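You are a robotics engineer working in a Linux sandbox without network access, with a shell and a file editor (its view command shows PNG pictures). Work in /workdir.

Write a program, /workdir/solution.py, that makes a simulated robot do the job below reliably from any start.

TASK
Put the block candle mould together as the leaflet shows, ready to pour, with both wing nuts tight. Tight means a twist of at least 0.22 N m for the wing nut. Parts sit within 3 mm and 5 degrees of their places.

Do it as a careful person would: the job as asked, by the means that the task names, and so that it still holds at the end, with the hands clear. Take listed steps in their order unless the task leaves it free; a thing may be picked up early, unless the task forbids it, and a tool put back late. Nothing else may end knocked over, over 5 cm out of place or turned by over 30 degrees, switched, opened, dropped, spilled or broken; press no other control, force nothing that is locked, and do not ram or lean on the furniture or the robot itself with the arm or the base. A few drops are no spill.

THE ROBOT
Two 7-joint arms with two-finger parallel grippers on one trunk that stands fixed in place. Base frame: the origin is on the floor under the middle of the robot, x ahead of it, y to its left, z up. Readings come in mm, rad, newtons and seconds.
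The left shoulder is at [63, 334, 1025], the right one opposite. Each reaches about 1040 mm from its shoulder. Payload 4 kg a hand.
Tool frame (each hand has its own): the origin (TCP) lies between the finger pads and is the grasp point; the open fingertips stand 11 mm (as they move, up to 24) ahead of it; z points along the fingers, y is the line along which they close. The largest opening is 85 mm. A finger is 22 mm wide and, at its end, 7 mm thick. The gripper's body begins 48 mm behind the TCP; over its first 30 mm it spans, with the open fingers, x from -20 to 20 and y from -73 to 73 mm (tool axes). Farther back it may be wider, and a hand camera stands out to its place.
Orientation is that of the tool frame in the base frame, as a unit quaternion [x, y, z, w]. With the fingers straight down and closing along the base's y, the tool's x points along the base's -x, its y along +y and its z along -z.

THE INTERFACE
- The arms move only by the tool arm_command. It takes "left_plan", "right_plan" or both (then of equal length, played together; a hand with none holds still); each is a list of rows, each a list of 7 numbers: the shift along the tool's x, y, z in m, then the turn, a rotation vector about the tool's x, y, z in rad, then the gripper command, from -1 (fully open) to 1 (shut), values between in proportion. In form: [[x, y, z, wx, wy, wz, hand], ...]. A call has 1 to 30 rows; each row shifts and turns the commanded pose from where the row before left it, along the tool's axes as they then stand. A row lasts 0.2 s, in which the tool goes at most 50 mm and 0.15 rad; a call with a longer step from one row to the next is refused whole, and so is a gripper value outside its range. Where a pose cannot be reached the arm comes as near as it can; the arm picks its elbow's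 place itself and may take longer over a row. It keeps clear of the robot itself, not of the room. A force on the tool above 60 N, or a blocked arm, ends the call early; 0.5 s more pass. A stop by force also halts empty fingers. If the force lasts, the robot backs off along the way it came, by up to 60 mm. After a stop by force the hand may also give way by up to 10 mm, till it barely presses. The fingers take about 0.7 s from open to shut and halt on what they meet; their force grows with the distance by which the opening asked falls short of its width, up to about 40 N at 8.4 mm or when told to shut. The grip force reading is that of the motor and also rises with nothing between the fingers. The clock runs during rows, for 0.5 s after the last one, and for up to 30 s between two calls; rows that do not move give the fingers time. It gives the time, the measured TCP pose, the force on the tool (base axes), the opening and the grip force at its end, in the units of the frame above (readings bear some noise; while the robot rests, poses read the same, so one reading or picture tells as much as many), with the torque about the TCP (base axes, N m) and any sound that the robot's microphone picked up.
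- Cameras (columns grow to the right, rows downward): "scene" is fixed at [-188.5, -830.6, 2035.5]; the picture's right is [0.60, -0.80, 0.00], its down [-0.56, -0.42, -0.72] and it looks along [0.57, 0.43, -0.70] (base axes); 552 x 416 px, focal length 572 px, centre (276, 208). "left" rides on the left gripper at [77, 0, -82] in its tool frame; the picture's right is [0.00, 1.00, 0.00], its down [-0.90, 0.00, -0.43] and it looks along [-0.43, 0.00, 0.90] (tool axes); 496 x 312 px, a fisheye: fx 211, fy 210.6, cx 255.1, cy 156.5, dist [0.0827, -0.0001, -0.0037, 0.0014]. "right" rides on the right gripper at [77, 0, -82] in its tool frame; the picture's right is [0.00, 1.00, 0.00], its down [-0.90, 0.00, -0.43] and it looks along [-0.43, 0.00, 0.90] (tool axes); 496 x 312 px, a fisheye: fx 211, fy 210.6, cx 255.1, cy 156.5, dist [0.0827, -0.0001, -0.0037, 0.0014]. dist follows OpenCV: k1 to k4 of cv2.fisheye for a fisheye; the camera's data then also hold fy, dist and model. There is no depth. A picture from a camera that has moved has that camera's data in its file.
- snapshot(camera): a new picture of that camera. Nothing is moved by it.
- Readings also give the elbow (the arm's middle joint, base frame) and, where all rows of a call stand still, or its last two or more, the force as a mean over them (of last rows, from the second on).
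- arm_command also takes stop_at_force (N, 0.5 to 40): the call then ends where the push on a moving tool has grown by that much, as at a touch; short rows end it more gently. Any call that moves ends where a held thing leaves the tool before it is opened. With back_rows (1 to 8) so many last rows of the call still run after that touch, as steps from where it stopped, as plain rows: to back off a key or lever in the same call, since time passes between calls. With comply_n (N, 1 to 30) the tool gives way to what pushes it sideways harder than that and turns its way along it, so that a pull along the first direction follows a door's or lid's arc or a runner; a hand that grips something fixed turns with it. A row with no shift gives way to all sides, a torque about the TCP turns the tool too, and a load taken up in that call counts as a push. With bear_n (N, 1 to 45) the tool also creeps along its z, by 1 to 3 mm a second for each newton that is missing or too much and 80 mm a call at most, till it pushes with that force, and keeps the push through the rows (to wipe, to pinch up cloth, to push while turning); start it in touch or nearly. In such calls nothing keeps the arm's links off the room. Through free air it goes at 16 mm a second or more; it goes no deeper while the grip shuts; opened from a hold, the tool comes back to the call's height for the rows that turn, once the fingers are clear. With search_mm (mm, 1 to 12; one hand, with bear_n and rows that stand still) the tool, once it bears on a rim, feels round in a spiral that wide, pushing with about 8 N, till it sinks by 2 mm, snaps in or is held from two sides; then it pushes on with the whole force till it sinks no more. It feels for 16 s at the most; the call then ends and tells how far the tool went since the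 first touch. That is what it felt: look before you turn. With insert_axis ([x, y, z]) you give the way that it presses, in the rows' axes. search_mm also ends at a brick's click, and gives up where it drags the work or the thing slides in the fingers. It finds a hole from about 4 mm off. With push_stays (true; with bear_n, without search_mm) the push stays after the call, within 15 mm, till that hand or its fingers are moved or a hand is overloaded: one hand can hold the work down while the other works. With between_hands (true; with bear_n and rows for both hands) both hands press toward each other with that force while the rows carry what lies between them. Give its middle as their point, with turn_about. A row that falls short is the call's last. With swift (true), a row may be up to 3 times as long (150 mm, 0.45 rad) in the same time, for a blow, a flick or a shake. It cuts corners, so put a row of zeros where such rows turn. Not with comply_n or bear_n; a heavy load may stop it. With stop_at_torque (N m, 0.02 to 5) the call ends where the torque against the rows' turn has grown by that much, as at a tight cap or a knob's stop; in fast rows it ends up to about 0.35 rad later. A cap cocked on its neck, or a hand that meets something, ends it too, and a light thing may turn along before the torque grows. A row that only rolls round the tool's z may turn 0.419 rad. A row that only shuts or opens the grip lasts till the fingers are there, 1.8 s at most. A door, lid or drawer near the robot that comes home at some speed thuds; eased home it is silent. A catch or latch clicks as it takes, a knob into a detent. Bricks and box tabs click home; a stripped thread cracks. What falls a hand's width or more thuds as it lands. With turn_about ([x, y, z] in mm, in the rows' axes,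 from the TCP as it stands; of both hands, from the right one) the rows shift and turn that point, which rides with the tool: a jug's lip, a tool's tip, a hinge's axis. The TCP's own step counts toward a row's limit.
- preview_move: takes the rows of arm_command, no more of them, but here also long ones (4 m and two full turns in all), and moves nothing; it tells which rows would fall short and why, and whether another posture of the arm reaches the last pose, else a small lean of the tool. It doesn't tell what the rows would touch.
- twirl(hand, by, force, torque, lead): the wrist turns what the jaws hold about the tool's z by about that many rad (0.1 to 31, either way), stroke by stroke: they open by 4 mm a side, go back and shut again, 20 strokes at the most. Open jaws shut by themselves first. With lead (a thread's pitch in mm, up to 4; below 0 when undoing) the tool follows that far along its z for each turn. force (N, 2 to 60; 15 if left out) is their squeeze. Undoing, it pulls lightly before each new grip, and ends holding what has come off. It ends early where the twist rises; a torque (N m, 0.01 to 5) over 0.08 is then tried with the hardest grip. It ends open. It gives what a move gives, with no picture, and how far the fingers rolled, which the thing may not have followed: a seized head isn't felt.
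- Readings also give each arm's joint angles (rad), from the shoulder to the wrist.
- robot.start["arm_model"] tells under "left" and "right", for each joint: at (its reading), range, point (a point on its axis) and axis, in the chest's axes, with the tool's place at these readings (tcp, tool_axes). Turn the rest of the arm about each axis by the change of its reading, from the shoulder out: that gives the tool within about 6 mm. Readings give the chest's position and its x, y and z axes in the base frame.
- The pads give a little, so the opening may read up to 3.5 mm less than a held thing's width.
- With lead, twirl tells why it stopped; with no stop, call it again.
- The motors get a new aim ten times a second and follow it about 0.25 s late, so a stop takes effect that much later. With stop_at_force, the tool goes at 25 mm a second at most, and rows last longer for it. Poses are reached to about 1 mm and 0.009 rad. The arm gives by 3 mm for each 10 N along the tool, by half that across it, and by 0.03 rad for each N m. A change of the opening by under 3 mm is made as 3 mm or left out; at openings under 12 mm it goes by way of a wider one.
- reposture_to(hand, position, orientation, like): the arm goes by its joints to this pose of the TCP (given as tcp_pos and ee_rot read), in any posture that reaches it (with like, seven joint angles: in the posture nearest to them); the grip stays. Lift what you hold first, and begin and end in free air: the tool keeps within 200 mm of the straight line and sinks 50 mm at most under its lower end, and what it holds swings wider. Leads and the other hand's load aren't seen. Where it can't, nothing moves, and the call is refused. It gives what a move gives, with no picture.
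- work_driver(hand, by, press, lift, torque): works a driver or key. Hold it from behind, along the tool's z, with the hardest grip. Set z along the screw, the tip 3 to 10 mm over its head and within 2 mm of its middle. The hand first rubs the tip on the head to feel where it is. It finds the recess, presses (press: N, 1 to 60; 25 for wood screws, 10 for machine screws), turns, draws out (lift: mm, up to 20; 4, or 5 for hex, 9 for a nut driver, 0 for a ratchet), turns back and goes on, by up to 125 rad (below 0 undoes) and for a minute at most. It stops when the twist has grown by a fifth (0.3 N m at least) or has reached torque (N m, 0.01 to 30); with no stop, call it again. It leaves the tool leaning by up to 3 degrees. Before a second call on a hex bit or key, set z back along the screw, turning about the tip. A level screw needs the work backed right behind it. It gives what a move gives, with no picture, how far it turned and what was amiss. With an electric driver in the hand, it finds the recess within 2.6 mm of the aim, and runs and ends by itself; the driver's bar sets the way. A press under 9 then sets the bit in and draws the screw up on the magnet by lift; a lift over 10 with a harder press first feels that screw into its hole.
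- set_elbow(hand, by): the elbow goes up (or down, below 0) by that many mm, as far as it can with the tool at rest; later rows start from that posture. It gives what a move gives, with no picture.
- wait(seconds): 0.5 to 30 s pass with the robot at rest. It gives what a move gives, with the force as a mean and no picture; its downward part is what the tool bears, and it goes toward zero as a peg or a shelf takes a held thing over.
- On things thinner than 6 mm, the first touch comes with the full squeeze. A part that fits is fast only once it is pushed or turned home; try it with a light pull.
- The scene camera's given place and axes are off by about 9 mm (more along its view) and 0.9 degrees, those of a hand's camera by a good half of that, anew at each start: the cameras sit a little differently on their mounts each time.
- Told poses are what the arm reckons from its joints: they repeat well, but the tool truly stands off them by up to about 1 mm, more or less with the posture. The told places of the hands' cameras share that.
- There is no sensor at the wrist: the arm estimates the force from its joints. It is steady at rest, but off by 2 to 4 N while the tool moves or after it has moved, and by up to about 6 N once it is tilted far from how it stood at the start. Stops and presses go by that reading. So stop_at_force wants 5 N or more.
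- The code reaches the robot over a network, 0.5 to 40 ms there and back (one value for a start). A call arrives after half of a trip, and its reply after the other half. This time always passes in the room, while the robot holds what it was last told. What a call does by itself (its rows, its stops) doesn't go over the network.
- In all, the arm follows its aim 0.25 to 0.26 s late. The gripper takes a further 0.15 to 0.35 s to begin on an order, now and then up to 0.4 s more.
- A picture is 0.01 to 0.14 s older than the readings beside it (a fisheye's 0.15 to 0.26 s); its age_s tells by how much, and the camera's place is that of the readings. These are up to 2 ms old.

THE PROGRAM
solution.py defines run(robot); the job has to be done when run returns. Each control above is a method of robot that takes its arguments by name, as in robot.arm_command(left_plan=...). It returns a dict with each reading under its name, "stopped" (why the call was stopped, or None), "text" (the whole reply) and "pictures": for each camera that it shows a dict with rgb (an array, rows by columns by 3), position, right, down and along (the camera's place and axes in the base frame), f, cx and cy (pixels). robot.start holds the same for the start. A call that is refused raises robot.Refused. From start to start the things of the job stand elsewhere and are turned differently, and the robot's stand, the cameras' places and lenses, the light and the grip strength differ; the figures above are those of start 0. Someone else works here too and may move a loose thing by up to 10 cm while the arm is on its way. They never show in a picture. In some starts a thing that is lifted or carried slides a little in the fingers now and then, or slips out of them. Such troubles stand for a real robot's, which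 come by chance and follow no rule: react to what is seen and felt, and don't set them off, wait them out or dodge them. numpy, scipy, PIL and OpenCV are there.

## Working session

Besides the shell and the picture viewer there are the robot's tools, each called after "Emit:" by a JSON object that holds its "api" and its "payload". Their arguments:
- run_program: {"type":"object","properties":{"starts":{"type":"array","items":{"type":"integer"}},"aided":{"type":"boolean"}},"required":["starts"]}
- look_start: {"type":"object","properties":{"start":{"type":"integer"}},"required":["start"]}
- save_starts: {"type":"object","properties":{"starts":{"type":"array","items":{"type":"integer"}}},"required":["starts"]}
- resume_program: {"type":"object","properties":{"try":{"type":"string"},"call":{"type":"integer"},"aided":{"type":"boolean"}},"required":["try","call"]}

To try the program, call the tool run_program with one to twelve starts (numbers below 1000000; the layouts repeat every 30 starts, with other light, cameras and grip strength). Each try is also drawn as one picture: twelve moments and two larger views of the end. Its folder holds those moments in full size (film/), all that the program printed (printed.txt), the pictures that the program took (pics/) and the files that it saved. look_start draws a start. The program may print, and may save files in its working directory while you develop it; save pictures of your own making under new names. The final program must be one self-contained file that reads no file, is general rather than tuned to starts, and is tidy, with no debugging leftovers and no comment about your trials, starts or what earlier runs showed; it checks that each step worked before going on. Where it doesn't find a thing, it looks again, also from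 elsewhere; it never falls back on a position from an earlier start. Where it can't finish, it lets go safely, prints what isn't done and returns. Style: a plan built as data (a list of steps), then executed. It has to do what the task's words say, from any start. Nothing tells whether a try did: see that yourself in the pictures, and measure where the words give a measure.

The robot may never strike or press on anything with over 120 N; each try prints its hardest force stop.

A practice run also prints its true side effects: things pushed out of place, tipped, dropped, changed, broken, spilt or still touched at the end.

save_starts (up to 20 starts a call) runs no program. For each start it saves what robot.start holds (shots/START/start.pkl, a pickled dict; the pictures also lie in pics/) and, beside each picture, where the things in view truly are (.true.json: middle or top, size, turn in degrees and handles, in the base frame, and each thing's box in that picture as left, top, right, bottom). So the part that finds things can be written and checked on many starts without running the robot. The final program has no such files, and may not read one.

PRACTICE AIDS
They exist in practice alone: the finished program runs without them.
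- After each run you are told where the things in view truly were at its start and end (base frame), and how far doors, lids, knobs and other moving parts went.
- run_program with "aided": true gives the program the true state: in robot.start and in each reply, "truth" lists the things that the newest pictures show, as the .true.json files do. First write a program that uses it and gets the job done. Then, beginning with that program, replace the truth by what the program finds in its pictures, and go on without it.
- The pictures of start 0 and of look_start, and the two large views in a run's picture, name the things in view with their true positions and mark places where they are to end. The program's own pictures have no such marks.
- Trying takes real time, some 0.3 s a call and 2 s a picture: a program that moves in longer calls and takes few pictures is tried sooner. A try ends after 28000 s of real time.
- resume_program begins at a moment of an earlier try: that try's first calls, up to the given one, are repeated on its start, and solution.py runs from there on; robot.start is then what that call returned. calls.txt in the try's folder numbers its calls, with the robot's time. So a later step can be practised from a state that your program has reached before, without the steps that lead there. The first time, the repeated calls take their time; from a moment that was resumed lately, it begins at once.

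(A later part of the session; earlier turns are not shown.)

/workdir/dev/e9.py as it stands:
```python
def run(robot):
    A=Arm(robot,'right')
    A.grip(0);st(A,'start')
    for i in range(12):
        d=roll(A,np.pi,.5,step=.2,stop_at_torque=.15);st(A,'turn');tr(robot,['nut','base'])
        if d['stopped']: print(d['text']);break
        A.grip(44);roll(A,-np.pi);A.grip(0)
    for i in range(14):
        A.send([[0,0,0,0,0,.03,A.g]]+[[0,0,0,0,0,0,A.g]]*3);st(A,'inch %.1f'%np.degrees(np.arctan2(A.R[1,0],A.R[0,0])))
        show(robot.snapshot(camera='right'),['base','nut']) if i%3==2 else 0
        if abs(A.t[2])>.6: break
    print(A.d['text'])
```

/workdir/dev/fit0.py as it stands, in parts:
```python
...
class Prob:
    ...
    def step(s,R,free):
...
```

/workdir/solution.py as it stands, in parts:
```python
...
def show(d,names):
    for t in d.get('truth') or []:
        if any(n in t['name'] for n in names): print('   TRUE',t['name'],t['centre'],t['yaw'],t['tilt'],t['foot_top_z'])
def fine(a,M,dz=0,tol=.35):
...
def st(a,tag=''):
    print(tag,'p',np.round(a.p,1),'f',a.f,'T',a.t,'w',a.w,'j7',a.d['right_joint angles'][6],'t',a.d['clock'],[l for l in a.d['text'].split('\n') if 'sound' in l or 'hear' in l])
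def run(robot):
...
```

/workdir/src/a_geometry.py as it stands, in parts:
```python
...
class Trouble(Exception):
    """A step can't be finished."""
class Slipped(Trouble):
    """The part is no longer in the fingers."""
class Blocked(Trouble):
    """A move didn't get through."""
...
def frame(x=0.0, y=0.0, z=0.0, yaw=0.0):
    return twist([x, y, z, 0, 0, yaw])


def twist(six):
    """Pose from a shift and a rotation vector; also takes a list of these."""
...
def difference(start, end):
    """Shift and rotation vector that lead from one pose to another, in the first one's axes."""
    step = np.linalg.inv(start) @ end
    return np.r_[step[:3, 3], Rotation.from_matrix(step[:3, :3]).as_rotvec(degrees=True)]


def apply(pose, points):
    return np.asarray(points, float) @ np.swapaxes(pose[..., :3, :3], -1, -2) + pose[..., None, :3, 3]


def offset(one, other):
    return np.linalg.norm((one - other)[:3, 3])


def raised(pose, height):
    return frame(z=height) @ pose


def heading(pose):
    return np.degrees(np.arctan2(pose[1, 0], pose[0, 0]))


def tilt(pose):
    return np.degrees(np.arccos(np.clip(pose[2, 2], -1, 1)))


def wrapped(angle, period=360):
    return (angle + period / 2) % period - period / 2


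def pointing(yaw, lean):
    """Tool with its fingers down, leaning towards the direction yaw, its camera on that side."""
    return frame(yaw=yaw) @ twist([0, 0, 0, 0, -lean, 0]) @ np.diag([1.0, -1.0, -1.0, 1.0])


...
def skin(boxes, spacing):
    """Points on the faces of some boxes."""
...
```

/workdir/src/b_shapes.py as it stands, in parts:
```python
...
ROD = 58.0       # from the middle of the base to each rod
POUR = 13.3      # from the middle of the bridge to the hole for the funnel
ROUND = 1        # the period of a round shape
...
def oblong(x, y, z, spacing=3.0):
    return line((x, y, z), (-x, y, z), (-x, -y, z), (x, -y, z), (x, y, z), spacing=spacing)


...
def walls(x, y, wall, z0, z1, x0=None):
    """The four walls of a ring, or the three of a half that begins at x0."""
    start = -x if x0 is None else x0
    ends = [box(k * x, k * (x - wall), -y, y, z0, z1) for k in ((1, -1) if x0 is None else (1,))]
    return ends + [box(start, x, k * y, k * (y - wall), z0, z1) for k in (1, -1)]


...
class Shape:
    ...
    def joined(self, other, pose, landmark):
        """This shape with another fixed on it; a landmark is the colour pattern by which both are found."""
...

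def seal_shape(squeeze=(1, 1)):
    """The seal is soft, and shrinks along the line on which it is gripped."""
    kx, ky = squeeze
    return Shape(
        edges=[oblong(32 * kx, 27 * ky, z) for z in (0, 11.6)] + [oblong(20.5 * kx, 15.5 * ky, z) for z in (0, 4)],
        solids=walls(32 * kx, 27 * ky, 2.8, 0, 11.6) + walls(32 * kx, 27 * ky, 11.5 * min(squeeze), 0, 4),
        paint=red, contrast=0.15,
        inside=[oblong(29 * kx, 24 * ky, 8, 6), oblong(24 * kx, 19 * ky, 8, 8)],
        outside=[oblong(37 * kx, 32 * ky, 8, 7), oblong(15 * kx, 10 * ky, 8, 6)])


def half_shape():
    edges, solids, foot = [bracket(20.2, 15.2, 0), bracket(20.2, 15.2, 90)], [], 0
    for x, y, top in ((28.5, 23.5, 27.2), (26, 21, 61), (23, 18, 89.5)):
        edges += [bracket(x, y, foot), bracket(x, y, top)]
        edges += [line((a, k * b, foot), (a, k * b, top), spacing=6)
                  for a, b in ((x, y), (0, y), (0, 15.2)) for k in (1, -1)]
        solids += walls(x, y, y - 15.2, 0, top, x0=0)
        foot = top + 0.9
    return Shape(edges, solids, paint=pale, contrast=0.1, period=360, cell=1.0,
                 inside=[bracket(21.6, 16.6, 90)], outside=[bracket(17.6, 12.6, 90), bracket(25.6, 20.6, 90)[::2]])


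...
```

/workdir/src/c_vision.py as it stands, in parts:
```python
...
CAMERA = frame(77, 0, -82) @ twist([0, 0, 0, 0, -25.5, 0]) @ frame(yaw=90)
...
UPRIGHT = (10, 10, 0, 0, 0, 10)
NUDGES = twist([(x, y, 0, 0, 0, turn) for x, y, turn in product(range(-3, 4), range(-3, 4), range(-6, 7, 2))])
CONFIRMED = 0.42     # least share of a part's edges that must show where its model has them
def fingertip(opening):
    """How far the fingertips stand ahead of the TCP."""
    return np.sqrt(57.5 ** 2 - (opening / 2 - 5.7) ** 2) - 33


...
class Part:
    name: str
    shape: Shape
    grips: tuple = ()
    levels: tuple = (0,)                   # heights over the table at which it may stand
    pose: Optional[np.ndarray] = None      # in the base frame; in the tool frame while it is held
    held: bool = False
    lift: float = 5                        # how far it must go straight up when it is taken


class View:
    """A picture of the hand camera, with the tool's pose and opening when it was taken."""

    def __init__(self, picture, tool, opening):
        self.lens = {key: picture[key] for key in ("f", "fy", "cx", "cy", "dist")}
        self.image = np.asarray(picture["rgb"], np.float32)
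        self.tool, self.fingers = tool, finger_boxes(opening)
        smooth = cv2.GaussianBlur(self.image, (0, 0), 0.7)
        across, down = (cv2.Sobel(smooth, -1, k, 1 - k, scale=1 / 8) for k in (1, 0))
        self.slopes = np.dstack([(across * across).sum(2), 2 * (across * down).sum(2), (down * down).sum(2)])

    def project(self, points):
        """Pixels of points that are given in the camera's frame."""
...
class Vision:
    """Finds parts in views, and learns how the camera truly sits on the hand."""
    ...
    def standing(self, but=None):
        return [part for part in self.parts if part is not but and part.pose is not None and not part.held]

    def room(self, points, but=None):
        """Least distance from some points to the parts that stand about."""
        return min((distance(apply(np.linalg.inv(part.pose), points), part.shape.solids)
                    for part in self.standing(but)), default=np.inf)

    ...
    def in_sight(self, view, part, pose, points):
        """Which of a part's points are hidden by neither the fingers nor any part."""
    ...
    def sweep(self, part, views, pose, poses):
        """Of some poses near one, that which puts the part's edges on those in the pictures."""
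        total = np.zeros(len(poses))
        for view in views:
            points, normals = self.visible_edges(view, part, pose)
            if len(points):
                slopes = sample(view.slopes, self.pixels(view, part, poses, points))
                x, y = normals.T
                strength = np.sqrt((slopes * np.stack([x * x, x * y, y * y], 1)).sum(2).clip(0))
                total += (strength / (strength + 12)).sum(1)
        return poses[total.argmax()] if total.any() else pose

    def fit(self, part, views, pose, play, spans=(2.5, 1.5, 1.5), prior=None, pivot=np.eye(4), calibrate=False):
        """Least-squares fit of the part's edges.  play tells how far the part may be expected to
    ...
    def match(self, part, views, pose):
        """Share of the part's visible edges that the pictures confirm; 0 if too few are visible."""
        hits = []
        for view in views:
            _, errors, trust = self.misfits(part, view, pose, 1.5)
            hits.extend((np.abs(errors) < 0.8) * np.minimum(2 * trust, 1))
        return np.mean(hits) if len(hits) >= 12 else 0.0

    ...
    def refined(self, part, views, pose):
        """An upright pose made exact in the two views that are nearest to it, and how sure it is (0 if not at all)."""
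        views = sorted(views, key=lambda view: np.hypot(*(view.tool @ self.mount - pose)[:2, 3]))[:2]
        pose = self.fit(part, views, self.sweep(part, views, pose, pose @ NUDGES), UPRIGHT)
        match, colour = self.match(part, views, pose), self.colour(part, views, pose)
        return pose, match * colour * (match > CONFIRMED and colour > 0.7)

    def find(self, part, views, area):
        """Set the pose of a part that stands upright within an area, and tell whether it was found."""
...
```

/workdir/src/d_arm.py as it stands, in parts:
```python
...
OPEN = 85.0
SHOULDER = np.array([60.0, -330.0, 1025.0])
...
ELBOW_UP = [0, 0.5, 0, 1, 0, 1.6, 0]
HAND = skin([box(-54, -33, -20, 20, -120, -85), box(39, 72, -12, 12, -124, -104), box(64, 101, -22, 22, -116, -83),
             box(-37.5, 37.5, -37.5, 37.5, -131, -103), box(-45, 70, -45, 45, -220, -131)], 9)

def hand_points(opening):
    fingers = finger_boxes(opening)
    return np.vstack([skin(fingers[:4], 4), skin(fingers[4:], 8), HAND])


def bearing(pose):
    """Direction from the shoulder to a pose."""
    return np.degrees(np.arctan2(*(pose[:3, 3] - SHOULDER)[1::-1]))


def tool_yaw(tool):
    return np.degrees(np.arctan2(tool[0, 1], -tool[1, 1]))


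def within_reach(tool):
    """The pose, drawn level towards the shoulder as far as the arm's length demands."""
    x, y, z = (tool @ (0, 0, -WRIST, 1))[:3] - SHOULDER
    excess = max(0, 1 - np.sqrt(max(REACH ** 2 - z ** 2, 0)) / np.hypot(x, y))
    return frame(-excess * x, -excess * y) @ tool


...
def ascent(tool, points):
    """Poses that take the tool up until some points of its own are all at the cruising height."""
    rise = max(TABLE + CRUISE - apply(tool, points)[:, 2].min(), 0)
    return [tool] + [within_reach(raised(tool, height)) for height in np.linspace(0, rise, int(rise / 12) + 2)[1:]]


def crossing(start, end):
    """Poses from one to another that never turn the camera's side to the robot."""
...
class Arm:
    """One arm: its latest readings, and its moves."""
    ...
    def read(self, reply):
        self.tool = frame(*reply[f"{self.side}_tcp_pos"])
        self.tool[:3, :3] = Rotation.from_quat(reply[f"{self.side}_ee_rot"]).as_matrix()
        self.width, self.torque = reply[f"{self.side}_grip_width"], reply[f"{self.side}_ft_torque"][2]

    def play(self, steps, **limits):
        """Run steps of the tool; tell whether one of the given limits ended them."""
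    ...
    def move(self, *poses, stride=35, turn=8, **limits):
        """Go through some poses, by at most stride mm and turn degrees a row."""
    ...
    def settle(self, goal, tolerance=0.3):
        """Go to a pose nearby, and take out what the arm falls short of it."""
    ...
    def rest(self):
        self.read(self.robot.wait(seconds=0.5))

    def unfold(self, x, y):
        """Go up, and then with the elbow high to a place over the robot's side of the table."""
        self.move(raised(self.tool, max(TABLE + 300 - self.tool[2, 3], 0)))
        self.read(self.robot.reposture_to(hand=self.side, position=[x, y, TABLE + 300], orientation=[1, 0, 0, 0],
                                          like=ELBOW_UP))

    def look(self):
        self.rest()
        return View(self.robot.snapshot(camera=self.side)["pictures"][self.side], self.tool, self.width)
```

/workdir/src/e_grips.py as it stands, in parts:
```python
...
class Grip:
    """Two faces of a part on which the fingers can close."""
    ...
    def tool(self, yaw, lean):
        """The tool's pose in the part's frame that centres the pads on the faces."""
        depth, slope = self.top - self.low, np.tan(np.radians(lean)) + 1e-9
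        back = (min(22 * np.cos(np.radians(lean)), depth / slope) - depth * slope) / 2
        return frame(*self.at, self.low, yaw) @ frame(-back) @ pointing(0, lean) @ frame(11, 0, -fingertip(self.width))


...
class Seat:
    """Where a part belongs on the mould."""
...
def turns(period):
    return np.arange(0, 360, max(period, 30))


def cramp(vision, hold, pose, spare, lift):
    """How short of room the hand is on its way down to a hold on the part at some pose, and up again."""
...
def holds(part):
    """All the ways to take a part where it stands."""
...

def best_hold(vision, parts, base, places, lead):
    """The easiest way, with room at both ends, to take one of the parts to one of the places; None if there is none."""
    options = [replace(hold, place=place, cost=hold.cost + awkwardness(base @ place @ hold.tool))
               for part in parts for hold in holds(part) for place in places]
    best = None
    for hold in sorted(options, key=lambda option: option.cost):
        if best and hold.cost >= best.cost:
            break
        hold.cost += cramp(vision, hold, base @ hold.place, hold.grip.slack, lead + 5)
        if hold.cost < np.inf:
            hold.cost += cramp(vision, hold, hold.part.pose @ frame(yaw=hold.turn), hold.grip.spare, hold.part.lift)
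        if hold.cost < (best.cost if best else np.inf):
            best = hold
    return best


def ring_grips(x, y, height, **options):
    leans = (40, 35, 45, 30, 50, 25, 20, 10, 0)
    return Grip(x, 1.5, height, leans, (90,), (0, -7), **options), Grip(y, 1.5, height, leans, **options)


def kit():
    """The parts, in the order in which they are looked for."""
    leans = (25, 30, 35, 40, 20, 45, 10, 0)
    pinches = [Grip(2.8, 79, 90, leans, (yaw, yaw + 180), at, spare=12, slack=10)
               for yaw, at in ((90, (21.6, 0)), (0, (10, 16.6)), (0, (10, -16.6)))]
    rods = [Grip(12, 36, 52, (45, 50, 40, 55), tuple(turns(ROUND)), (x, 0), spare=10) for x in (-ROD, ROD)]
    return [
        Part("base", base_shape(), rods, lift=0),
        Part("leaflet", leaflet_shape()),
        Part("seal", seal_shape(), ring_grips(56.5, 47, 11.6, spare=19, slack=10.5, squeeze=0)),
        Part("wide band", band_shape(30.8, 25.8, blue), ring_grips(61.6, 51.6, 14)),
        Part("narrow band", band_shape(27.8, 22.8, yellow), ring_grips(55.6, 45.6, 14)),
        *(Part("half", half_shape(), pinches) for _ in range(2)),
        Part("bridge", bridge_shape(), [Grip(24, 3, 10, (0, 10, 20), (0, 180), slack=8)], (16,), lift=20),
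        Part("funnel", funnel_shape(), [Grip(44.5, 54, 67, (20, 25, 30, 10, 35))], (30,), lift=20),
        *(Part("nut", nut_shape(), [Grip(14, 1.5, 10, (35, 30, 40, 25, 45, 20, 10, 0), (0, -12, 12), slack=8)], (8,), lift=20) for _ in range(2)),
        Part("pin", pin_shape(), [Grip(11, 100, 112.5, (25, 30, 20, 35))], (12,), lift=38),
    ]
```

```bash
cd /workdir && python3 - <<'EOF'
p='src/d_arm.py';s=open(p).read()
a=s.index("HAND = skin(");b=s.index("def hand_points")
s=s[:a]+'''HAND = skin([box(-57, -33, -23, 23, -123, -82), box(36, 75, -15, 15, -127, -101), box(61, 104, -25, 25, -119, -80),
             box(-38, 38, -38, 38, -131, -100), box(-48, 73, -48, 48, -220, -128)], 9)


'''+s[b:]
open(p,'w').write(s)
p='src/e_grips.py';s=open(p).read()
s=s.replace("rods = [Grip(12, 36, 52, (45, 50, 40, 55), tuple(turns(ROUND)), (x, 0), spare=10) for x in (-ROD, ROD)]",
"rods = [Grip(12, low, low + 14, (45, 50, 40, 55), tuple(range(0, 360, 15)), (x, 0), spare=10, slack=10)\n            for low in (36, 58) for x in (-ROD, ROD)]")
open(p,'w').write(s)
EOF
cat > src/f_job.py <<'EOF'


# --------------------------------------------------------------------------- job

WORKSPACE = (490, 870, -640, 310)
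NUT_REACH = 634.0    # level distance from the shoulder up to which an upright hand can turn a nut
NUT_TORQUE = 0.45    # N m
ATTEMPTS = 5
FEEL = np.array([(0, 0)] + [(radius * np.cos(angle), radius * np.sin(angle))
                            for radius, count in ((1, 6), (2, 10)) for angle in np.arange(count) * 2 * np.pi / count])
SLIDES = twist([(x, 0, z, 0, turn, 0) for x, z, turn in product(range(-8, 9), range(-4, 9), range(-16, 17, 2))])


def around(pose, radius=140):
    x, y = pose[:2, 3]
    return x - radius, x + radius, y - radius, y + radius


class Job:
    """What is known of the parts, and the things that the right hand does with them."""

    def __init__(self, robot):
        self.arm, self.left_arm = Arm(robot, "right"), Arm(robot, "left")
        self.vision = Vision(kit())
        self.base = self.vision.parts[0]
        self.mounted = {"base": np.eye(4)}     # where the parts that are on the mould sit on the base
        self.filled = []                       # places that are taken
        self.origin = None                     # where the held part came from

    # ---- moving

    def load(self):
        return next((part for part in self.vision.parts if part.held), None)

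    def body(self):
        """Points on the hand and on what it holds, in the tool frame."""
        part = self.load()
        carried = [apply(part.pose, skin(part.shape.solids, 8))] if part else []
        return np.vstack([hand_points(self.arm.opening), *carried])

    def rise(self):
        self.arm.move(*ascent(self.arm.tool, self.body())[1:])

    def travel(self, goal):
        """Go up, and across to the cruising height over a pose."""
        up, top = ascent(self.arm.tool, self.body()), ascent(goal, self.body())[-1]
        self.arm.move(*up[1:], *crossing(up[-1], top), stride=45, turn=8.5)
        if offset(self.arm.tool, top) > 5 or np.linalg.norm(difference(self.arm.tool, top)[3:]) > 3:
            self.arm.reposture(top)

    def descend(self, goal):
        """Come down to a pose, and tell whether the way was free."""
        way = [pose for pose in ascent(goal, self.body())[:0:-1] if pose[2, 3] < self.arm.tool[2, 3] + 1]
        return not self.arm.move(*way, goal, stride=12, stop_at_force=10)

    # ---- looking

    def view_from(self, x, y, height=245, yaw=0, lean=25):
        self.travel(frame(x, y, TABLE + height) @ pointing(yaw, lean))
        return self.arm.look()

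    def overview(self):
        return [self.view_from(525, y) for y in (-510, -350, -190, -30, 130)]

    def locate(self, part, views=()):
        """Find a part near where it was; failing that look from other places, and then all over the table."""
        if part.pose is not None:
            if views and self.vision.find(part, views, around(part.pose)):
                return
            x, y = part.pose[:2, 3]
            views = [self.view_from(min(x, 700) - back, y + aside) for back, aside in ((40, 0), (90, 70), (90, -70))]
            if self.vision.find(part, views, around(part.pose)):
                return
        elif self.vision.find(part, views, WORKSPACE):
            return
        views = self.overview()
        if not self.vision.find(part, views, WORKSPACE):
            views = [self.view_from(600, y, height=215, lean=35) for y in range(200, -600, -130)]
            if not self.vision.find(part, views, WORKSPACE):
                raise Trouble(f"the {part.name} can't be found")

    def update(self, target):
        """Look at a part and those round it, and tell whether any of them has been moved."""
        views, before = [self.arm.look()], {part: part.pose for part in self.vision.standing()}
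        for part in before:
            near = np.hypot(*(part.pose - target.pose)[:2, 3]) < 200
            if part is not target and near and self.vision.in_sight(views[0], part, part.pose, part.shape.inside).mean() > 0.6:
                if not self.vision.refined(part, views, part.pose)[1]:
                    self.vision.find(part, views, around(part.pose))
        self.locate(target, views)
        return any(offset(part.pose, pose) > 5 or abs(wrapped(heading(part.pose) - heading(pose))) > 6
                   for part, pose in before.items())

    def survey(self):
        """Find the base, learn from it how the camera sits on the hand, and then find the other parts."""
        vision, base = self.vision, self.base
        for _ in range(3):
            wide = self.overview()
            self.locate(base, wide)
            x, y = base.pose[:2, 3]
            close = [self.view_from(*(frame(x, y, 0, yaw) @ (-back, 0, 0, 1))[:2], height, yaw, lean)
                     for yaw, lean, height, back in ((70, 15, 180, 10), (35, 40, 185, 30), (0, 25, 220, 0),
                                                     (-35, 40, 185, 30), (-70, 15, 180, 10))]
            vision.mount = CAMERA
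            base.pose = vision.fit(base, close, base.pose, UPRIGHT, (8, 6, 4, 3, 2), calibrate=True)
            base.pose = vision.fit(base, close + wide, base.pose, UPRIGHT, (3, 2, 1.5, 1.5), calibrate=True)
            if min(vision.match(base, [view], base.pose) for view in close + wide[2:3]) > CONFIRMED:
                break
        else:
            raise Trouble("the pictures of the base don't agree")
        for part in vision.parts[1:]:
            self.locate(part, wide)

    def sight_load(self, view):
        """Measure how the held part lies in the fingers."""
        vision, part = self.vision, self.load()
        pads = np.linalg.inv(part.pose) @ frame(z=fingertip(self.arm.width) - 8)
        firm = vision.fit(part, [view], part.pose, (1, 0.7, 0.5, 0.03, 0.03, 0.1), pivot=pads)
        slid = vision.sweep(part, [view], part.pose, part.pose @ pads @ SLIDES @ np.linalg.inv(pads))
        slid = vision.fit(part, [view], slid, (3, 0.7, 2, 0.3, 3, 0.5), pivot=pads)
        merits = vision.match(part, [view], firm), vision.match(part, [view], slid) - 0.08
        if max(merits) < CONFIRMED - 0.08:
            raise Slipped(f"the {part.name} isn't in the fingers")
        part.pose = (firm, slid)[np.argmax(merits)]

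    def sight_base(self, view):
        """Make the pose of the mould exact, and tell whether it was still in its place."""
        vision, base = self.vision, self.base
        pose = vision.fit(base, [view], vision.sweep(base, [view], base.pose, base.pose @ NUDGES),
                          (1.5, 1.5, 0, 0, 0, 1), prior=base.pose)
        if vision.match(base, [view], pose) > CONFIRMED:
            base.pose = pose
            return True
        self.locate(base, [view])
        return False

    # ---- taking and leaving

    def take(self, hold):
        """Close the fingers on a part; False if things have moved, so that it has to be planned anew."""
        part, grip, arm = hold.part, hold.grip, self.arm
        part.pose = part.pose @ frame(yaw=hold.turn * (part is not self.base))
        arm.grip(OPEN)
        self.travel(part.pose @ hold.tool)
        if self.update(part):
            return False
        self.travel(part.pose @ hold.tool)
        arm.grip(grip.width + grip.spare)
        if self.descend(within_reach(raised(part.pose @ hold.tool, 28))):
            view = arm.look()
            pose = self.vision.fit(part, [view], part.pose, (2, 2, 0, 0, 0, 2 * (part.shape.period != ROUND)))
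            if self.vision.match(part, [view], pose) > CONFIRMED:
                part.pose, goal = pose, pose @ hold.tool
                arm.settle(raised(goal, grip.top - grip.low + 4), tolerance=0.6)
                arm.move(goal, stride=4, stop_at_force=8)
                if offset(arm.tool, goal) < 2.5:
                    arm.grip(max(grip.width - grip.squeeze, 0))
                    if abs(arm.width - grip.width) < 3.5:
                        return True
                    arm.grip(grip.width + grip.spare)
        self.rise()
        return False

    def lift(self, hold):
        part = hold.part
        self.origin = part.pose
        part.pose, part.held = np.linalg.inv(self.arm.tool) @ part.pose, True
        part.shape = part.gripped(hold.grip)

    def release(self, opening):
        part = self.load()
        part.pose, part.held, part.shape = self.arm.tool @ part.pose, False, part.free_shape
        self.arm.grip(opening)
        return part

    def set_down(self, pose, opening):
        """Stand the held part at a pose, and let go of it there."""
        part = self.load()
        self.travel(pose @ np.linalg.inv(part.pose))
        self.sight_load(self.arm.look())
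        goal = pose @ np.linalg.inv(part.pose)
        if self.descend(raised(goal, 6)):
            self.arm.move(raised(goal, -1), stride=2, stop_at_force=6)
        self.release(opening).pose = pose
        self.rise()

    def make_room(self, parts, places, lead):
        """Move a part that can't go to the mould from where it stands to a free spot from which it can."""
        x, y = self.base.pose[:2, 3]
        spots = sorted(product(range(545, 700, 30), range(-150, 200, 30)),
                       key=lambda spot: np.hypot(spot[0] - 580, spot[1] - y - 180))
        for part, spot, yaw in product(parts, spots, (0, 90, 180, 270)):
            pose, there = frame(*spot, TABLE, heading(self.base.pose) + yaw), part.pose
            if self.vision.room(apply(pose, skin(part.shape.solids, 8)), but=part) < 20:
                continue
            hold = best_hold(self.vision, [part], np.eye(4), [pose], 0)
            part.pose = pose
            onward = hold and best_hold(self.vision, [part], self.base.pose, places, lead)
            part.pose = there
            if onward:
                if self.take(hold):
                    self.lift(hold)
                    self.set_down(pose, hold.grip.width + hold.grip.spare)
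                return
        raise Trouble(f"there is no room to take the {parts[0].name}")

    # ---- fitting

    def aim(self, hold, seat):
        """Bring the held part to just over its place, correcting the way by what the camera shows."""
        part = hold.part

        def hover():
            return raised(self.base.pose @ hold.place @ frame(seat.aside) @ np.linalg.inv(part.pose), seat.lead + 4)

        self.travel(hover())
        view = self.arm.look()
        self.sight_load(view)
        if not self.sight_base(view):
            return False
        self.travel(hover())
        if not self.descend(hover()):
            return False
        for _ in range(3):
            view = self.arm.look()
            self.sight_load(view)
            if not self.sight_base(view):
                return False
            error = difference(self.arm.tool, hover())
            if np.linalg.norm(error[:3]) < 2 and np.linalg.norm(error[3:]) < 1.5:
                return True
            self.arm.settle(hover())
        return False

    def lower(self, hold, seat, spots):
        """Lower the held part into its place, trying some spots round it if it is stopped short."""
        arm, place = self.arm, self.base.pose @ hold.place
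        goal, height = place @ np.linalg.inv(hold.part.pose), seat.lead + 2
        if seat.aside:
            arm.move(raised(place @ frame(seat.aside) @ np.linalg.inv(hold.part.pose), height), stride=4)
        for spot in spots:
            shifted = frame(*spot * seat.feel) @ goal
            arm.settle(raised(shifted, height))
            arm.move(raised(shifted, seat.short - 1.5), stride=2, stop_at_force=6)
            height = (arm.tool - goal)[2, 3] + 3
            if height < seat.short + 5:
                return True
            arm.move(raised(arm.tool, 3))
        return False

    def insert(self, hold, seat):
        """Put the held part in its place and let go of it."""
        for spots in (FEEL[:1], FEEL[:7], FEEL[:1], FEEL, FEEL):
            if self.aim(hold, seat) and self.lower(hold, seat, spots):
                self.release(hold.grip.width + hold.grip.slack)
                self.rise()
                return
            self.rise()
        raise Trouble(f"the {hold.part.name} doesn't go into its place")

    def measure(self, part, place, short=0):
        """Look at a part on the mould: its pose on the base, or None if it doesn't sit at this place."""
        vision, base = self.vision, self.base
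        self.arm.grip(OPEN)
        x, y = (base.pose @ place)[:2, 3]
        views = [self.view_from(x - 10, y + side, 180, np.sign(-side) * 30, 25) for side in (-40, 40)]
        part.pose = base.pose @ place
        base.pose = vision.fit(base, views, base.pose, (1.5, 1.5, 0, 0, 0, 1))
        pose = base.pose @ place
        options = twist([(0, 0, z, 0, 0, yaw) for z in range(-2, 12) for yaw in range(-90, 90, 5) if short or not yaw])
        pose = vision.fit(part, views, vision.sweep(part, views, pose, pose @ options),
                          (1, 1, 3, 0.3, 0.3, 2 * (part.shape.period != ROUND)))
        part.pose, found = pose, np.linalg.inv(base.pose) @ pose
        if vision.match(part, views, pose) > CONFIRMED and offset(found, place) < 2.5 and tilt(found) < 4:
            return found
        return None

    def put(self, name, seat):
        """Take a part of this name to a free place of its seat, and check that it sits there."""
        parts = [part for part in self.vision.parts if part.name == name]
        free = [place for place in seat.places if not any(place is taken for taken in self.filled)]
        places = [self.mounted[seat.on] @ place @ frame(yaw=turn) for place in free for turn in turns(seat.period)]
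        for _ in range(3 * ATTEMPTS):
            try:
                hold = best_hold(self.vision, parts, self.base.pose, places, seat.lead, seat.short)
                if hold is None:
                    self.make_room(parts, places, seat.lead)
                elif self.take(hold):
                    self.lift(hold)
                    self.insert(hold, seat)
                    if seat.finish:
                        seat.finish(self, hold)
                    self.mount(hold, seat, free)
                    return
            except Slipped:
                self.recover()
        raise Trouble(f"the {name} can't be brought to its place")

    def mount(self, hold, seat, free):
        """Check a part that has been put on, and from then on treat it as a piece of the mould."""
        part, place = hold.part, hold.place.copy()
        found = self.measure(part, place)
        if found is None:
            raise Trouble(f"the {part.name} doesn't sit in its place")
        if part.shape.period == ROUND:
            place[:3, :3] = np.eye(3)
        place[:2, 3] += np.clip((found - place)[:2, 3], -0.7, 0.7)
        self.filled.append(min(free, key=lambda option: np.abs(self.mounted[seat.on] @ option - hold.place).sum()))
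        self.mounted[part.name] = frame(*place[:2, 3])
        self.base.shape = self.base.shape.joined(part.shape, place, seat.landmark)
        self.vision.parts.remove(part)

    def recover(self):
        """Find a part again that has slipped out of the fingers."""
        part = self.load()
        if part:
            x, y = self.release(self.arm.width + 20).pose[:2, 3]
            part.pose = frame(x, y, TABLE, heading(part.pose))
            self.rise()
            self.arm.grip(OPEN)
            self.locate(part)

    def press(self, hold):
        """Push the seal down over the boss with a fingertip on each end."""
        pusher = Grip(55, 12, 12, ())
        goal = min((self.base.pose @ hold.place @ pusher.tool(yaw, 40) for yaw in (90, 270)), key=awkwardness)
        self.arm.grip(pusher.width)
        self.travel(goal)
        if self.descend(raised(goal, 20)):
            self.arm.settle(raised(goal, 20))
            self.arm.move(raised(goal, -3), stride=2, stop_at_force=25)
        self.rise()

    def tighten(self, hold):
        """Run a nut down its stud by half turns of the upright hand, till it is tight."""
        arm, nut = self.arm, hold.part
        found = self.measure(nut, raised(hold.place, 6), short=1)
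        if found is None:
            raise Trouble("the nut doesn't sit on its stud")
        hub = frame(*(self.base.pose @ hold.place)[:3, 3]) @ Grip(14, 2, 10, ()).tool(0, 0)
        axis, first, last = frame(*hub[:3, 3]), bearing(hub) + 90, bearing(hub) - 90
        yaw, height = last + 10 + (heading(self.base.pose @ found) - last - 10) % 180, 6.0

        def at(yaw, height):
            return raised(axis, height) @ pointing(yaw, 0)

        arm.grip(44)
        self.travel(at(yaw, height))
        if not self.descend(at(yaw, height + 16)):
            raise Blocked("something is in the way over the nut")
        arm.settle(at(yaw, height + 16))
        arm.move(at(yaw, height), stride=4, stop_at_force=8)
        for _ in range(20):
            arm.settle(at(yaw, height), tolerance=0.6)
            arm.rest()
            idle = arm.torque
            arm.grip(0)
            if abs(arm.width - 14) > 3:
                raise Trouble("the nut isn't between the fingers")
            turn = yaw - last
            count = int(turn / (11 if height < 1.6 else 22)) + 1
            stopped = arm.play([[0, 0, turn / 360 / count, 0, 0, turn / count]] * count, stop_at_torque=NUT_TORQUE)
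            arm.rest()
            twist_now, reached = abs(arm.torque - idle), last + (tool_yaw(arm.tool) - last + 45) % 360 - 45
            height = max(height - (yaw - reached) / 360, 0)
            arm.grip(44)
            if stopped and twist_now > 0.8 * NUT_TORQUE:
                hold.place = frame(*hold.place[:3, 3], reached + 27 - heading(self.base.pose))
                self.rise()
                return
            yaw = reached + 180 * (reached < last + 20)
            arm.play([[0, 0, 0, 0, 0, (reached - yaw) / 8]] * 8)
        raise Trouble("the nut doesn't get tight")

    def draw_near(self):
        """Slide the base nearer by a rod if that is too far away to turn a nut on."""
        base = self.base
        for _ in range(2 * ATTEMPTS):
            rods = {x: (base.pose @ (x, 0, 0, 1))[:2] - SHOULDER[:2] for x in (-ROD, ROD)}
            x, way = max(rods.items(), key=lambda rod: np.hypot(*rod[1]))
            excess = np.hypot(*way) - NUT_REACH
            if excess < 0:
                return
            options = [replace(hold, cost=hold.cost + cramp(self.vision, hold, base.pose, hold.grip.spare, 0))
                       for hold in holds(base) if hold.grip.at[0] == x and not hold.turn]
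            hold = min(options, key=lambda option: option.cost, default=None)
            if hold is None or hold.cost == np.inf:
                break
            if self.take(hold):
                pull = frame(*-way * min(excess + 3, 25) / np.hypot(*way))
                self.arm.move(pull @ self.arm.tool, stride=3, stop_at_force=35)
                self.arm.grip(hold.grip.width + hold.grip.slack)
                self.rise()
                self.arm.grip(OPEN)
                self.locate(base)
        raise Trouble("the base stands too far away")

    def get_ready(self):
        self.left_arm.unfold(330, 400)
        self.arm.unfold(450, -330)

    def withdraw(self):
        """Put back what is held, and take the hand away from the parts."""
        if self.load():
            self.set_down(self.origin, self.arm.width + 12)
        elif self.arm.opening < self.arm.width:
            self.arm.grip(self.arm.width + 12)
        self.travel(frame(450, -330, TABLE + 300) @ pointing(0, 0))


# -------------------------------------------------------------------------- plan

HALF = Seat((frame(z=20), frame(z=20, yaw=180)), lead=12, period=360, aside=4, feel=0.9)
NUT = Seat((frame(-ROD, z=120), frame(ROD, z=120)), lead=13, period=ROUND, short=6, finish=Job.tighten, feel=0.8)

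PLAN = [
    ("unfold the arms", Job.get_ready),
    ("find the parts", Job.survey),
    ("put the seal over the boss", Job.put, "seal",
     Seat((frame(z=16),), lead=16, short=16, finish=Job.press, landmark=True)),
    ("stand the first half in the seal", Job.put, "half", HALF),
    ("stand the second half in the seal", Job.put, "half", HALF),
    ("slide the wide band on", Job.put, "wide band", Seat((frame(z=48),), lead=34, landmark=True)),
    ("slide the narrow band on", Job.put, "narrow band", Seat((frame(z=82),), lead=28, landmark=True)),
    ("have the studs within reach", Job.draw_near),
    ("lay the bridge on the studs", Job.put, "bridge", Seat((frame(z=110),), lead=23, period=360, feel=0.9)),
    ("screw the first wing nut tight", Job.put, "nut", NUT),
    ("screw the second wing nut tight", Job.put, "nut", NUT),
    ("push the wick pin in", Job.put, "pin", Seat((frame(z=23),), lead=97, on="bridge", period=ROUND, feel=1.5)),
    ("set the funnel in", Job.put, "funnel", Seat((frame(POUR, z=106),), lead=14, on="bridge", period=ROUND, feel=2)),
]


def run(robot):
    job = Job(robot)
    for index, (_, action, *arguments) in enumerate(PLAN):
        try:
            action(job, *arguments)
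        except (Trouble, robot.Refused) as trouble:
            print(f"Stopped, as {trouble}. Not done:", "; ".join(step[0] for step in PLAN[index:]))
            break
    else:
        print("The mould is ready to pour.")
    try:
        job.withdraw()
    except (Trouble, robot.Refused) as trouble:
        print(f"The hand is not clear, as {trouble}.")
EOF
python3 - <<'EOF'
p='/workdir/src/d_arm.py';s=open(p).read()
a=s.index("    def unfold");b=s.index("    def look")
s=s[:a]+'''    def reposture(self, goal):
        """Go by the joints to a pose in free air, with the elbow high."""
        self.read(self.robot.reposture_to(hand=self.side, position=goal[:3, 3].tolist(), like=ELBOW_UP,
                                          orientation=Rotation.from_matrix(goal[:3, :3]).as_quat().tolist()))

    def unfold(self, x, y):
        self.move(raised(self.tool, max(TABLE + 300 - self.tool[2, 3], 0)))
        self.reposture(frame(x, y, TABLE + 300) @ pointing(0, 0))

'''+s[b:]
open(p,'w').write(s)
p='/workdir/src/e_grips.py';s=open(p).read()
s=s.replace("def best_hold(vision, parts, base, places, lead):","def best_hold(vision, parts, base, places, lead, short=0):")
s=s.replace("cramp(vision, hold, base @ hold.place, hold.grip.slack, lead + 5)","cramp(vision, hold, raised(base @ hold.place, short), hold.grip.slack, lead - short + 5)")
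s=s.replace('''Part("seal", seal_shape(), ring_grips(56.5, 47, 11.6, spare=19, slack=10.5, squeeze=0)),''','''Part("seal", seal_shape(), ring_grips(56.5, 47, 11.6, spare=19, slack=10.5, squeeze=0), soft=True),''')
open(p,'w').write(s)
p='/workdir/src/c_vision.py';s=open(p).read()
s=s.replace('''    lift: float = 5                        # how far it must go straight up when it is taken
''','''    lift: float = 5                        # how far it must go straight up when it is taken
    soft: bool = False

    def __post_init__(self):
        self.free_shape = self.shape

    def gripped(self, grip):
        """Its shape in a grip: a soft part shrinks along the line on which the fingers close."""
        if not self.soft:
            return self.shape
        axis = int(grip.yaws[0] == 0)
        scale = np.ones(6)
        scale[axis] = grip.width / np.ptp(self.shape.solids[..., axis])
        return replace(self.shape, edges=self.shape.edges * scale, solids=self.shape.solids * scale[:3])
''')
open(p,'w').write(s)
p='/workdir/src/b_shapes.py';s=open(p).read()
a=s.index("def seal_shape");b=s.index("def half_shape")
s=s[:a]+'''def seal_shape():
    return Shape(edges=[oblong(32, 27, z) for z in (0, 11.6)] + [oblong(20.5, 15.5, z) for z in (0, 4)],
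                 solids=walls(32, 27, 2.8, 0, 11.6) + walls(32, 27, 11.5, 0, 4), paint=red, contrast=0.15,
                 inside=[oblong(29, 24, 8, 6), oblong(24, 19, 8, 8)], outside=[oblong(37, 32, 8, 7), oblong(15, 10, 8, 6)])


'''+s[b:]
open(p,'w').write(s)
EOF
cat > dev/footer.py <<'EOF'


# ------------------------------------------------------------------ development only
import pickle, time, traceback, os
np.set_printoptions(suppress=True, precision=2, linewidth=250)
_L = open('log.txt', 'a'); _N = [0]; _J = [None]; _depth = [0]; _calls = [0]; _last = [{}]
def log(*a): print('  ' * _depth[0], *a, file=_L, flush=True)
def six(p): return np.r_[p[:3, 3], heading(p), tilt(p)]
def _wrap(cls, name, post=None):
    f = getattr(cls, name)
    def g(self, *a, **k):
        log(f'>{name}', *[x if isinstance(x, str) else x.name if isinstance(x, Part) else
            f'{x.part.name} w{x.grip.width} at{x.grip.at} lean{180 - tilt(x.tool):.0f} c{x.cost:.1f}' if isinstance(x, Hold) else '' for x in a], f'[call {_calls[0]} t{_last[0].get("clock")}]')
        _depth[0] += 1
        try:
            r = f(self, *a, **k)
            if post: post(self, r, *a)
            elif isinstance(r, (bool, np.bool_)): log('=', r)
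            return r
        except Exception as e:
            log('!!', type(e).__name__, e); raise
        finally: _depth[0] -= 1
    setattr(cls, name, g)
def true_near(name, pose):
    key = {'wide band': 'wide', 'narrow band': 'narrow'}.get(name, name)
    c = [t for t in _last[0].get('truth_', []) if key in t['name'] and 'yaw' in t]
    if not c: return ''
    t = min(c, key=lambda t: np.hypot(*(np.array(t['centre'][:2]) - (pose @ frame(14.25 * (name == 'half')))[:2, 3])))
    p = frame(*t['centre'][:2], t['foot_top_z'][0], t['yaw']) @ frame(-14.25 * (name == 'half'))
    return f'TRUE {six(p)[:4]} tilt {t["tilt"]}'
def _load(self, r, view):
    p = self.load(); w = view.tool @ p.pose
    log('load', six(w), 'm%.2f' % self.vision.match(p, [view], p.pose), 'inhand', difference(np.eye(4), np.linalg.inv(p.pose))[:3], true_near(p.name, w))
_wrap(Job, 'sight_load', _load)
_wrap(Job, 'sight_base', lambda s, r, v: log('base', r, six(s.base.pose), 'm%.2f' % s.vision.match(s.base, [v], s.base.pose), true_near('base', s.base.pose)))
_wrap(Job, 'measure', lambda s, r, p, place, *a: log('found', None if r is None else difference(place, r), six(p.pose), true_near(p.name, p.pose)))
_wrap(Job, 'locate', lambda s, r, p, *a: log('at', six(p.pose), true_near(p.name, p.pose)))
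_wrap(Job, 'survey', lambda s, r: log('mount', difference(CAMERA, s.vision.mount)))
_wrap(Job, 'take', lambda s, r, h: log('=', r, six(h.part.pose), 'w', s.arm.width, true_near(h.part.name, h.part.pose)))
for _n in 'update set_down make_room aim lower insert put mount recover press tighten draw_near withdraw'.split(): _wrap(Job, _n)
_wrap(Arm, 'reposture')
_read, _play, _look, _match, _init = Arm.read, Arm.play, Arm.look, Vision.match, Job.__init__
def _rd(self, reply):
    _read(self, reply); t = _last[0].get('truth_', []); _last[0] = dict(reply, truth_=t)
Arm.read = _rd
def _pl(self, steps, **k):
    try: return _play(self, steps, **k)
    finally:
        d = _last[0]; sound = [l for l in d['text'].split('\n') if 'sound' in l or 'hear' in l]
        if k and (d['stopped'] or len(steps) < 0 or 'stop_at_torque' in k) or d['stopped'] or sound:
            log('play', k, np.round(self.tool[:3, 3], 1), 'yaw%.0f' % tool_yaw(self.tool), 'f', d['right_force'], 'T', self.torque, 'w', self.width, (d['stopped'] or '')[:40], sound)
Arm.play = _pl
class _Robot:
    def __init__(s, r): s._r = r; s.start = r.start; s.Refused = r.Refused
    def __getattr__(s, n):
        def f(**k):
            _calls[0] += 1; d = getattr(s._r, n)(**k)
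            if n == 'snapshot': _last[0]['truth_'] = d.get('truth') or []; s.pic = d
            return d
        return f
def _lk(self):
    v = _look(self); j = _J[0]; d = self.robot.pic; _N[0] += 1
    pickle.dump(dict(pic=d['pictures']['right'], p=v.tool[:3, 3], R=v.tool[:3, :3], w=self.width, truth=d.get('truth'),
                     mount=j.vision.mount, parts=[(p.name, p.pose, p.held, {k: getattr(p.shape, k) for k in ('edges', 'solids')}) for p in j.vision.parts]),
                open(f'v{_N[0]:03d}.pkl', 'wb'))
    log(f'view {_N[0]}', np.round(v.tool[:3, 3], 1), 'j', np.round(_last[0]['right_joint angles'], 1))
    return v
Arm.look = _lk
def _in(self, robot): _init(self, robot); _J[0] = self
Job.__init__ = _in
PLAN = [(s[0], getattr(Job, s[1].__name__), *[replace(a, finish=getattr(Job, a.finish.__name__)) if isinstance(a, Seat) and a.finish else a for a in s[2:]]) for s in PLAN]
_run = run
def run(robot):
    try: _run(_Robot(robot))
    except Exception: log(traceback.format_exc()); print(traceback.format_exc()[-600:])
EOF
cat > build.sh <<'EOF'
#!/bin/bash
# ./build.sh [debug]
cd /workdir; cat src/[a-y]_*.py > solution.py
[ "$1" = debug ] && cat dev/footer.py >> solution.py
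python3 -m py_compile solution.py && wc -l solution.py
EOF
chmod +x build.sh; ./build.sh debug
python3 dev/t5.py | cut -c1-170 | grep -E "!!|DRAG|g1"
```

```text
1348 solution.py
2 sea g0 l40 c5|hal g0 l25 c8|hal g0 l40 c15|wid g0 l40 c3|nar g0 l40 c3|DRAG[644. 647.] 14 y70 l40|bri g0 l0 c8|nut g0 l35 c2|nut g0 l35 c4|pin g0 l25 c6|fun g0 l20 c0 4
13 sea g0 l40 c6|hal g0 l25 c7|hal g0 l25 c13|wid g0 l40 c4|nar g0 l40 c4|DRAG[677. 634.] 13 y-58 l40|bri g0 l0 c7|nut g0 l35 c2|nut g0 l30 c6|pin g0 l25 c6|fun g0 l20 c0
14 sea g1 l20 c22|hal g0 l25 c7|hal g0 l25 c13|wid g0 l40 c4|nar g0 l40 c4|bri g0 l0 c8|nut g0 l35 c2|nut g0 l35 c5|pin g0 l25 c6|fun g0 l20 c0 5.5
18 sea g1 l20 c22|hal g0 l25 c8|hal g0 l40 c15|wid g0 l40 c3|nar g0 l40 c3|bri g0 l0 c8|nut g0 l40 c4|nut g0 l35 c5|pin g0 l25 c6|fun g0 l20 c0 6.1
22 SEAL!!|hal g0 l25 c8|hal g0 l25 c14|wid g0 l40 c3|nar g0 l40 c3|bri g0 l0 c8|nut g0 l35 c2|nut g0 l35 c4|pin g0 l25 c6|fun g0 l20 c0 5.2
23 sea g1 l20 c22|hal g0 l25 c7|hal g0 l25 c13|wid g0 l40 c3|nar g0 l40 c3|bri g0 l0 c8|nut g0 l35 c2|nut g0 l35 c4|pin g0 l25 c6|fun g0 l20 c0 4.9
29 sea g1 l20 c21|hal g0 l25 c8|hal g0 l25 c14|wid g0 l40 c4|nar g0 l40 c4|bri g0 l0 c7|nut g0 l35 c1|nut g0 l35 c4|pin g0 l25 c6|fun g0 l20 c0 4.9
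```

Emit:
{"api": "run_program", "payload": {"starts": [4,0], "aided": true}}

```text
start 4: the program ran to its end; ended at 126 s after 80 calls; force stops 0; side effects: none; picture: runs/018_start4/film.png
truly, at the start (base frame, mm): mould base middle [617.0, -214.0, 967.0], turned -74.0 degrees; mould seal middle [665.0, -46.0, 906.0], turned -88.0 degrees; mould half middle [683.0, 57.0, 945.0], turned -67.0 degrees; mould half middle [569.0, 157.0, 945.0], turned 102.0 degrees; wide clamp band middle [571.0, -14.0, 907.0], turned -107.0 degrees; narrow clamp band middle [558.0, 77.0, 907.0], turned -73.0 degrees; mould bridge middle [577.0, -455.0, 921.0], turned -91.0 degrees; wick pin middle [717.0, -407.0, 968.0], turned -91.0 degrees; filling funnel middle [717.0, -497.0, 963.0], turned -91.0 degrees; wing nut middle [643.0, -411.0, 918.0], turned -99.0 degrees; wing nut middle [641.0, -501.0, 918.0], turned -83.0 degrees; leaflet middle [826.0, 54.0, 1033.0], turned -90.0 degrees
truly, at the end (base frame, mm): mould base middle [617.0, -214.0, 967.0], turned -74.0 degrees; mould seal middle [618.0, -214.0, 926.0], turned -74.0 degrees; mould half middle [683.0, 57.0, 945.0], turned -67.0 degrees; mould half middle [569.0, 157.0, 945.0], turned 102.0 degrees; wide clamp band middle [571.0, -14.0, 907.0], turned -107.0 degrees; narrow clamp band middle [558.0, 77.0, 907.0], turned -73.0 degrees; mould bridge middle [577.0, -455.0, 921.0], turned -91.0 degrees; wick pin middle [717.0, -407.0, 968.0], turned -91.0 degrees; filling funnel middle [717.0, -497.0, 963.0], turned -91.0 degrees; wing nut middle [643.0, -411.0, 918.0], turned -99.0 degrees; wing nut middle [641.0, -501.0, 918.0], turned -83.0 degrees; top black chest drawer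 middle [649.0, -190.0, 765.0], slid to 0.0 (shut 0.0, open 353.0); leaflet middle [826.0, 54.0, 1033.0], turned -90.0 degrees; fittings rack middle [647.0, -456.0, 922.0], turned -91.0 degrees
truly, parts that move: top black chest drawer slides from 0 (shut) to 353 (open) mm: 0 at the start, 0 to 0 on the way, 0 at the end; second black chest drawer slides from 0 (shut) to 353 (open) mm: 0 at the start, 0 to 0 on the way, 0 at the end
Stopped, as the seal doesn't sit in its place. Not done: put the seal over the boss; stand the first half in the seal; stand the second half in the seal; slide the wide band on; slide the narrow band on; have the studs within reach; lay the bridge on the studs; screw the first wing nut tight; screw the second wing nut tight; push the wick pin in; set the funnel in
The hand is not clear, as -1.2847058823529411 is not a number from -1 to 1.

start 0: the program ran to its end; ended at 427 s after 313 calls; force stops 0; side effects: none; picture: runs/018_start0/film.png
truly, at the start (base frame, mm): mould base middle [622.0, -209.0, 967.0], turned -99.0 degrees; mould seal middle [661.0, -49.0, 906.0], turned -66.0 degrees; mould half middle [655.0, 78.0, 945.0], turned -83.0 degrees; mould half middle [556.0, 165.0, 945.0], turned 103.0 degrees; wide clamp band middle [552.0, -61.0, 907.0], turned -83.0 degrees; narrow clamp band middle [647.0, 155.0, 907.0], turned -57.0 degrees; mould bridge middle [614.0, -484.0, 921.0], turned -102.0 degrees; wick pin middle [761.0, -466.0, 968.0], turned -102.0 degrees; filling funnel middle [742.0, -553.0, 963.0], turned -102.0 degrees; wing nut middle [687.0, -454.0, 918.0], turned -110.0 degrees; wing nut middle [668.0, -542.0, 918.0], turned -94.0 degrees; leaflet middle [824.0, 53.0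, 1033.0], turned -93.0 degrees
truly, at the end (base frame, mm): mould base middle [622.0, -209.0, 967.0], turned -99.0 degrees; mould seal middle [623.0, -208.0, 934.0], turned -99.0 degrees; mould half middle [655.0, 78.0, 945.0], turned -83.0 degrees; mould half middle [556.0, 165.0, 945.0], turned 103.0 degrees; wide clamp band middle [552.0, -61.0, 907.0], turned -83.0 degrees; narrow clamp band middle [647.0, 155.0, 907.0], turned -57.0 degrees; mould bridge middle [614.0, -484.0, 921.0], turned -102.0 degrees; wick pin middle [761.0, -466.0, 968.0], turned -102.0 degrees; filling funnel middle [742.0, -553.0, 963.0], turned -102.0 degrees; wing nut middle [687.0, -454.0, 918.0], turned -110.0 degrees; wing nut middle [668.0, -542.0, 918.0], turned -94.0 degrees; fittings rack middle [683.0, -499.0, 922.0], turned -102.0 degrees
truly, parts that move: top black chest drawer slides from 0 (shut) to 353 (open) mm: 0 at the start, 0 to 0 on the way, 0 at the end; second black chest drawer slides from 0 (shut) to 353 (open) mm: 0 at the start, 0 to 0 on the way, 0 at the end
Stopped, as the seal can't be brought to its place. Not done: put the seal over the boss; stand the first half in the seal; stand the second half in the seal; slide the wide band on; slide the narrow band on; have the studs within reach; lay the bridge on the studs; screw the first wing nut tight; screw the second wing nut tight; push the wick pin in; set the funnel in
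```

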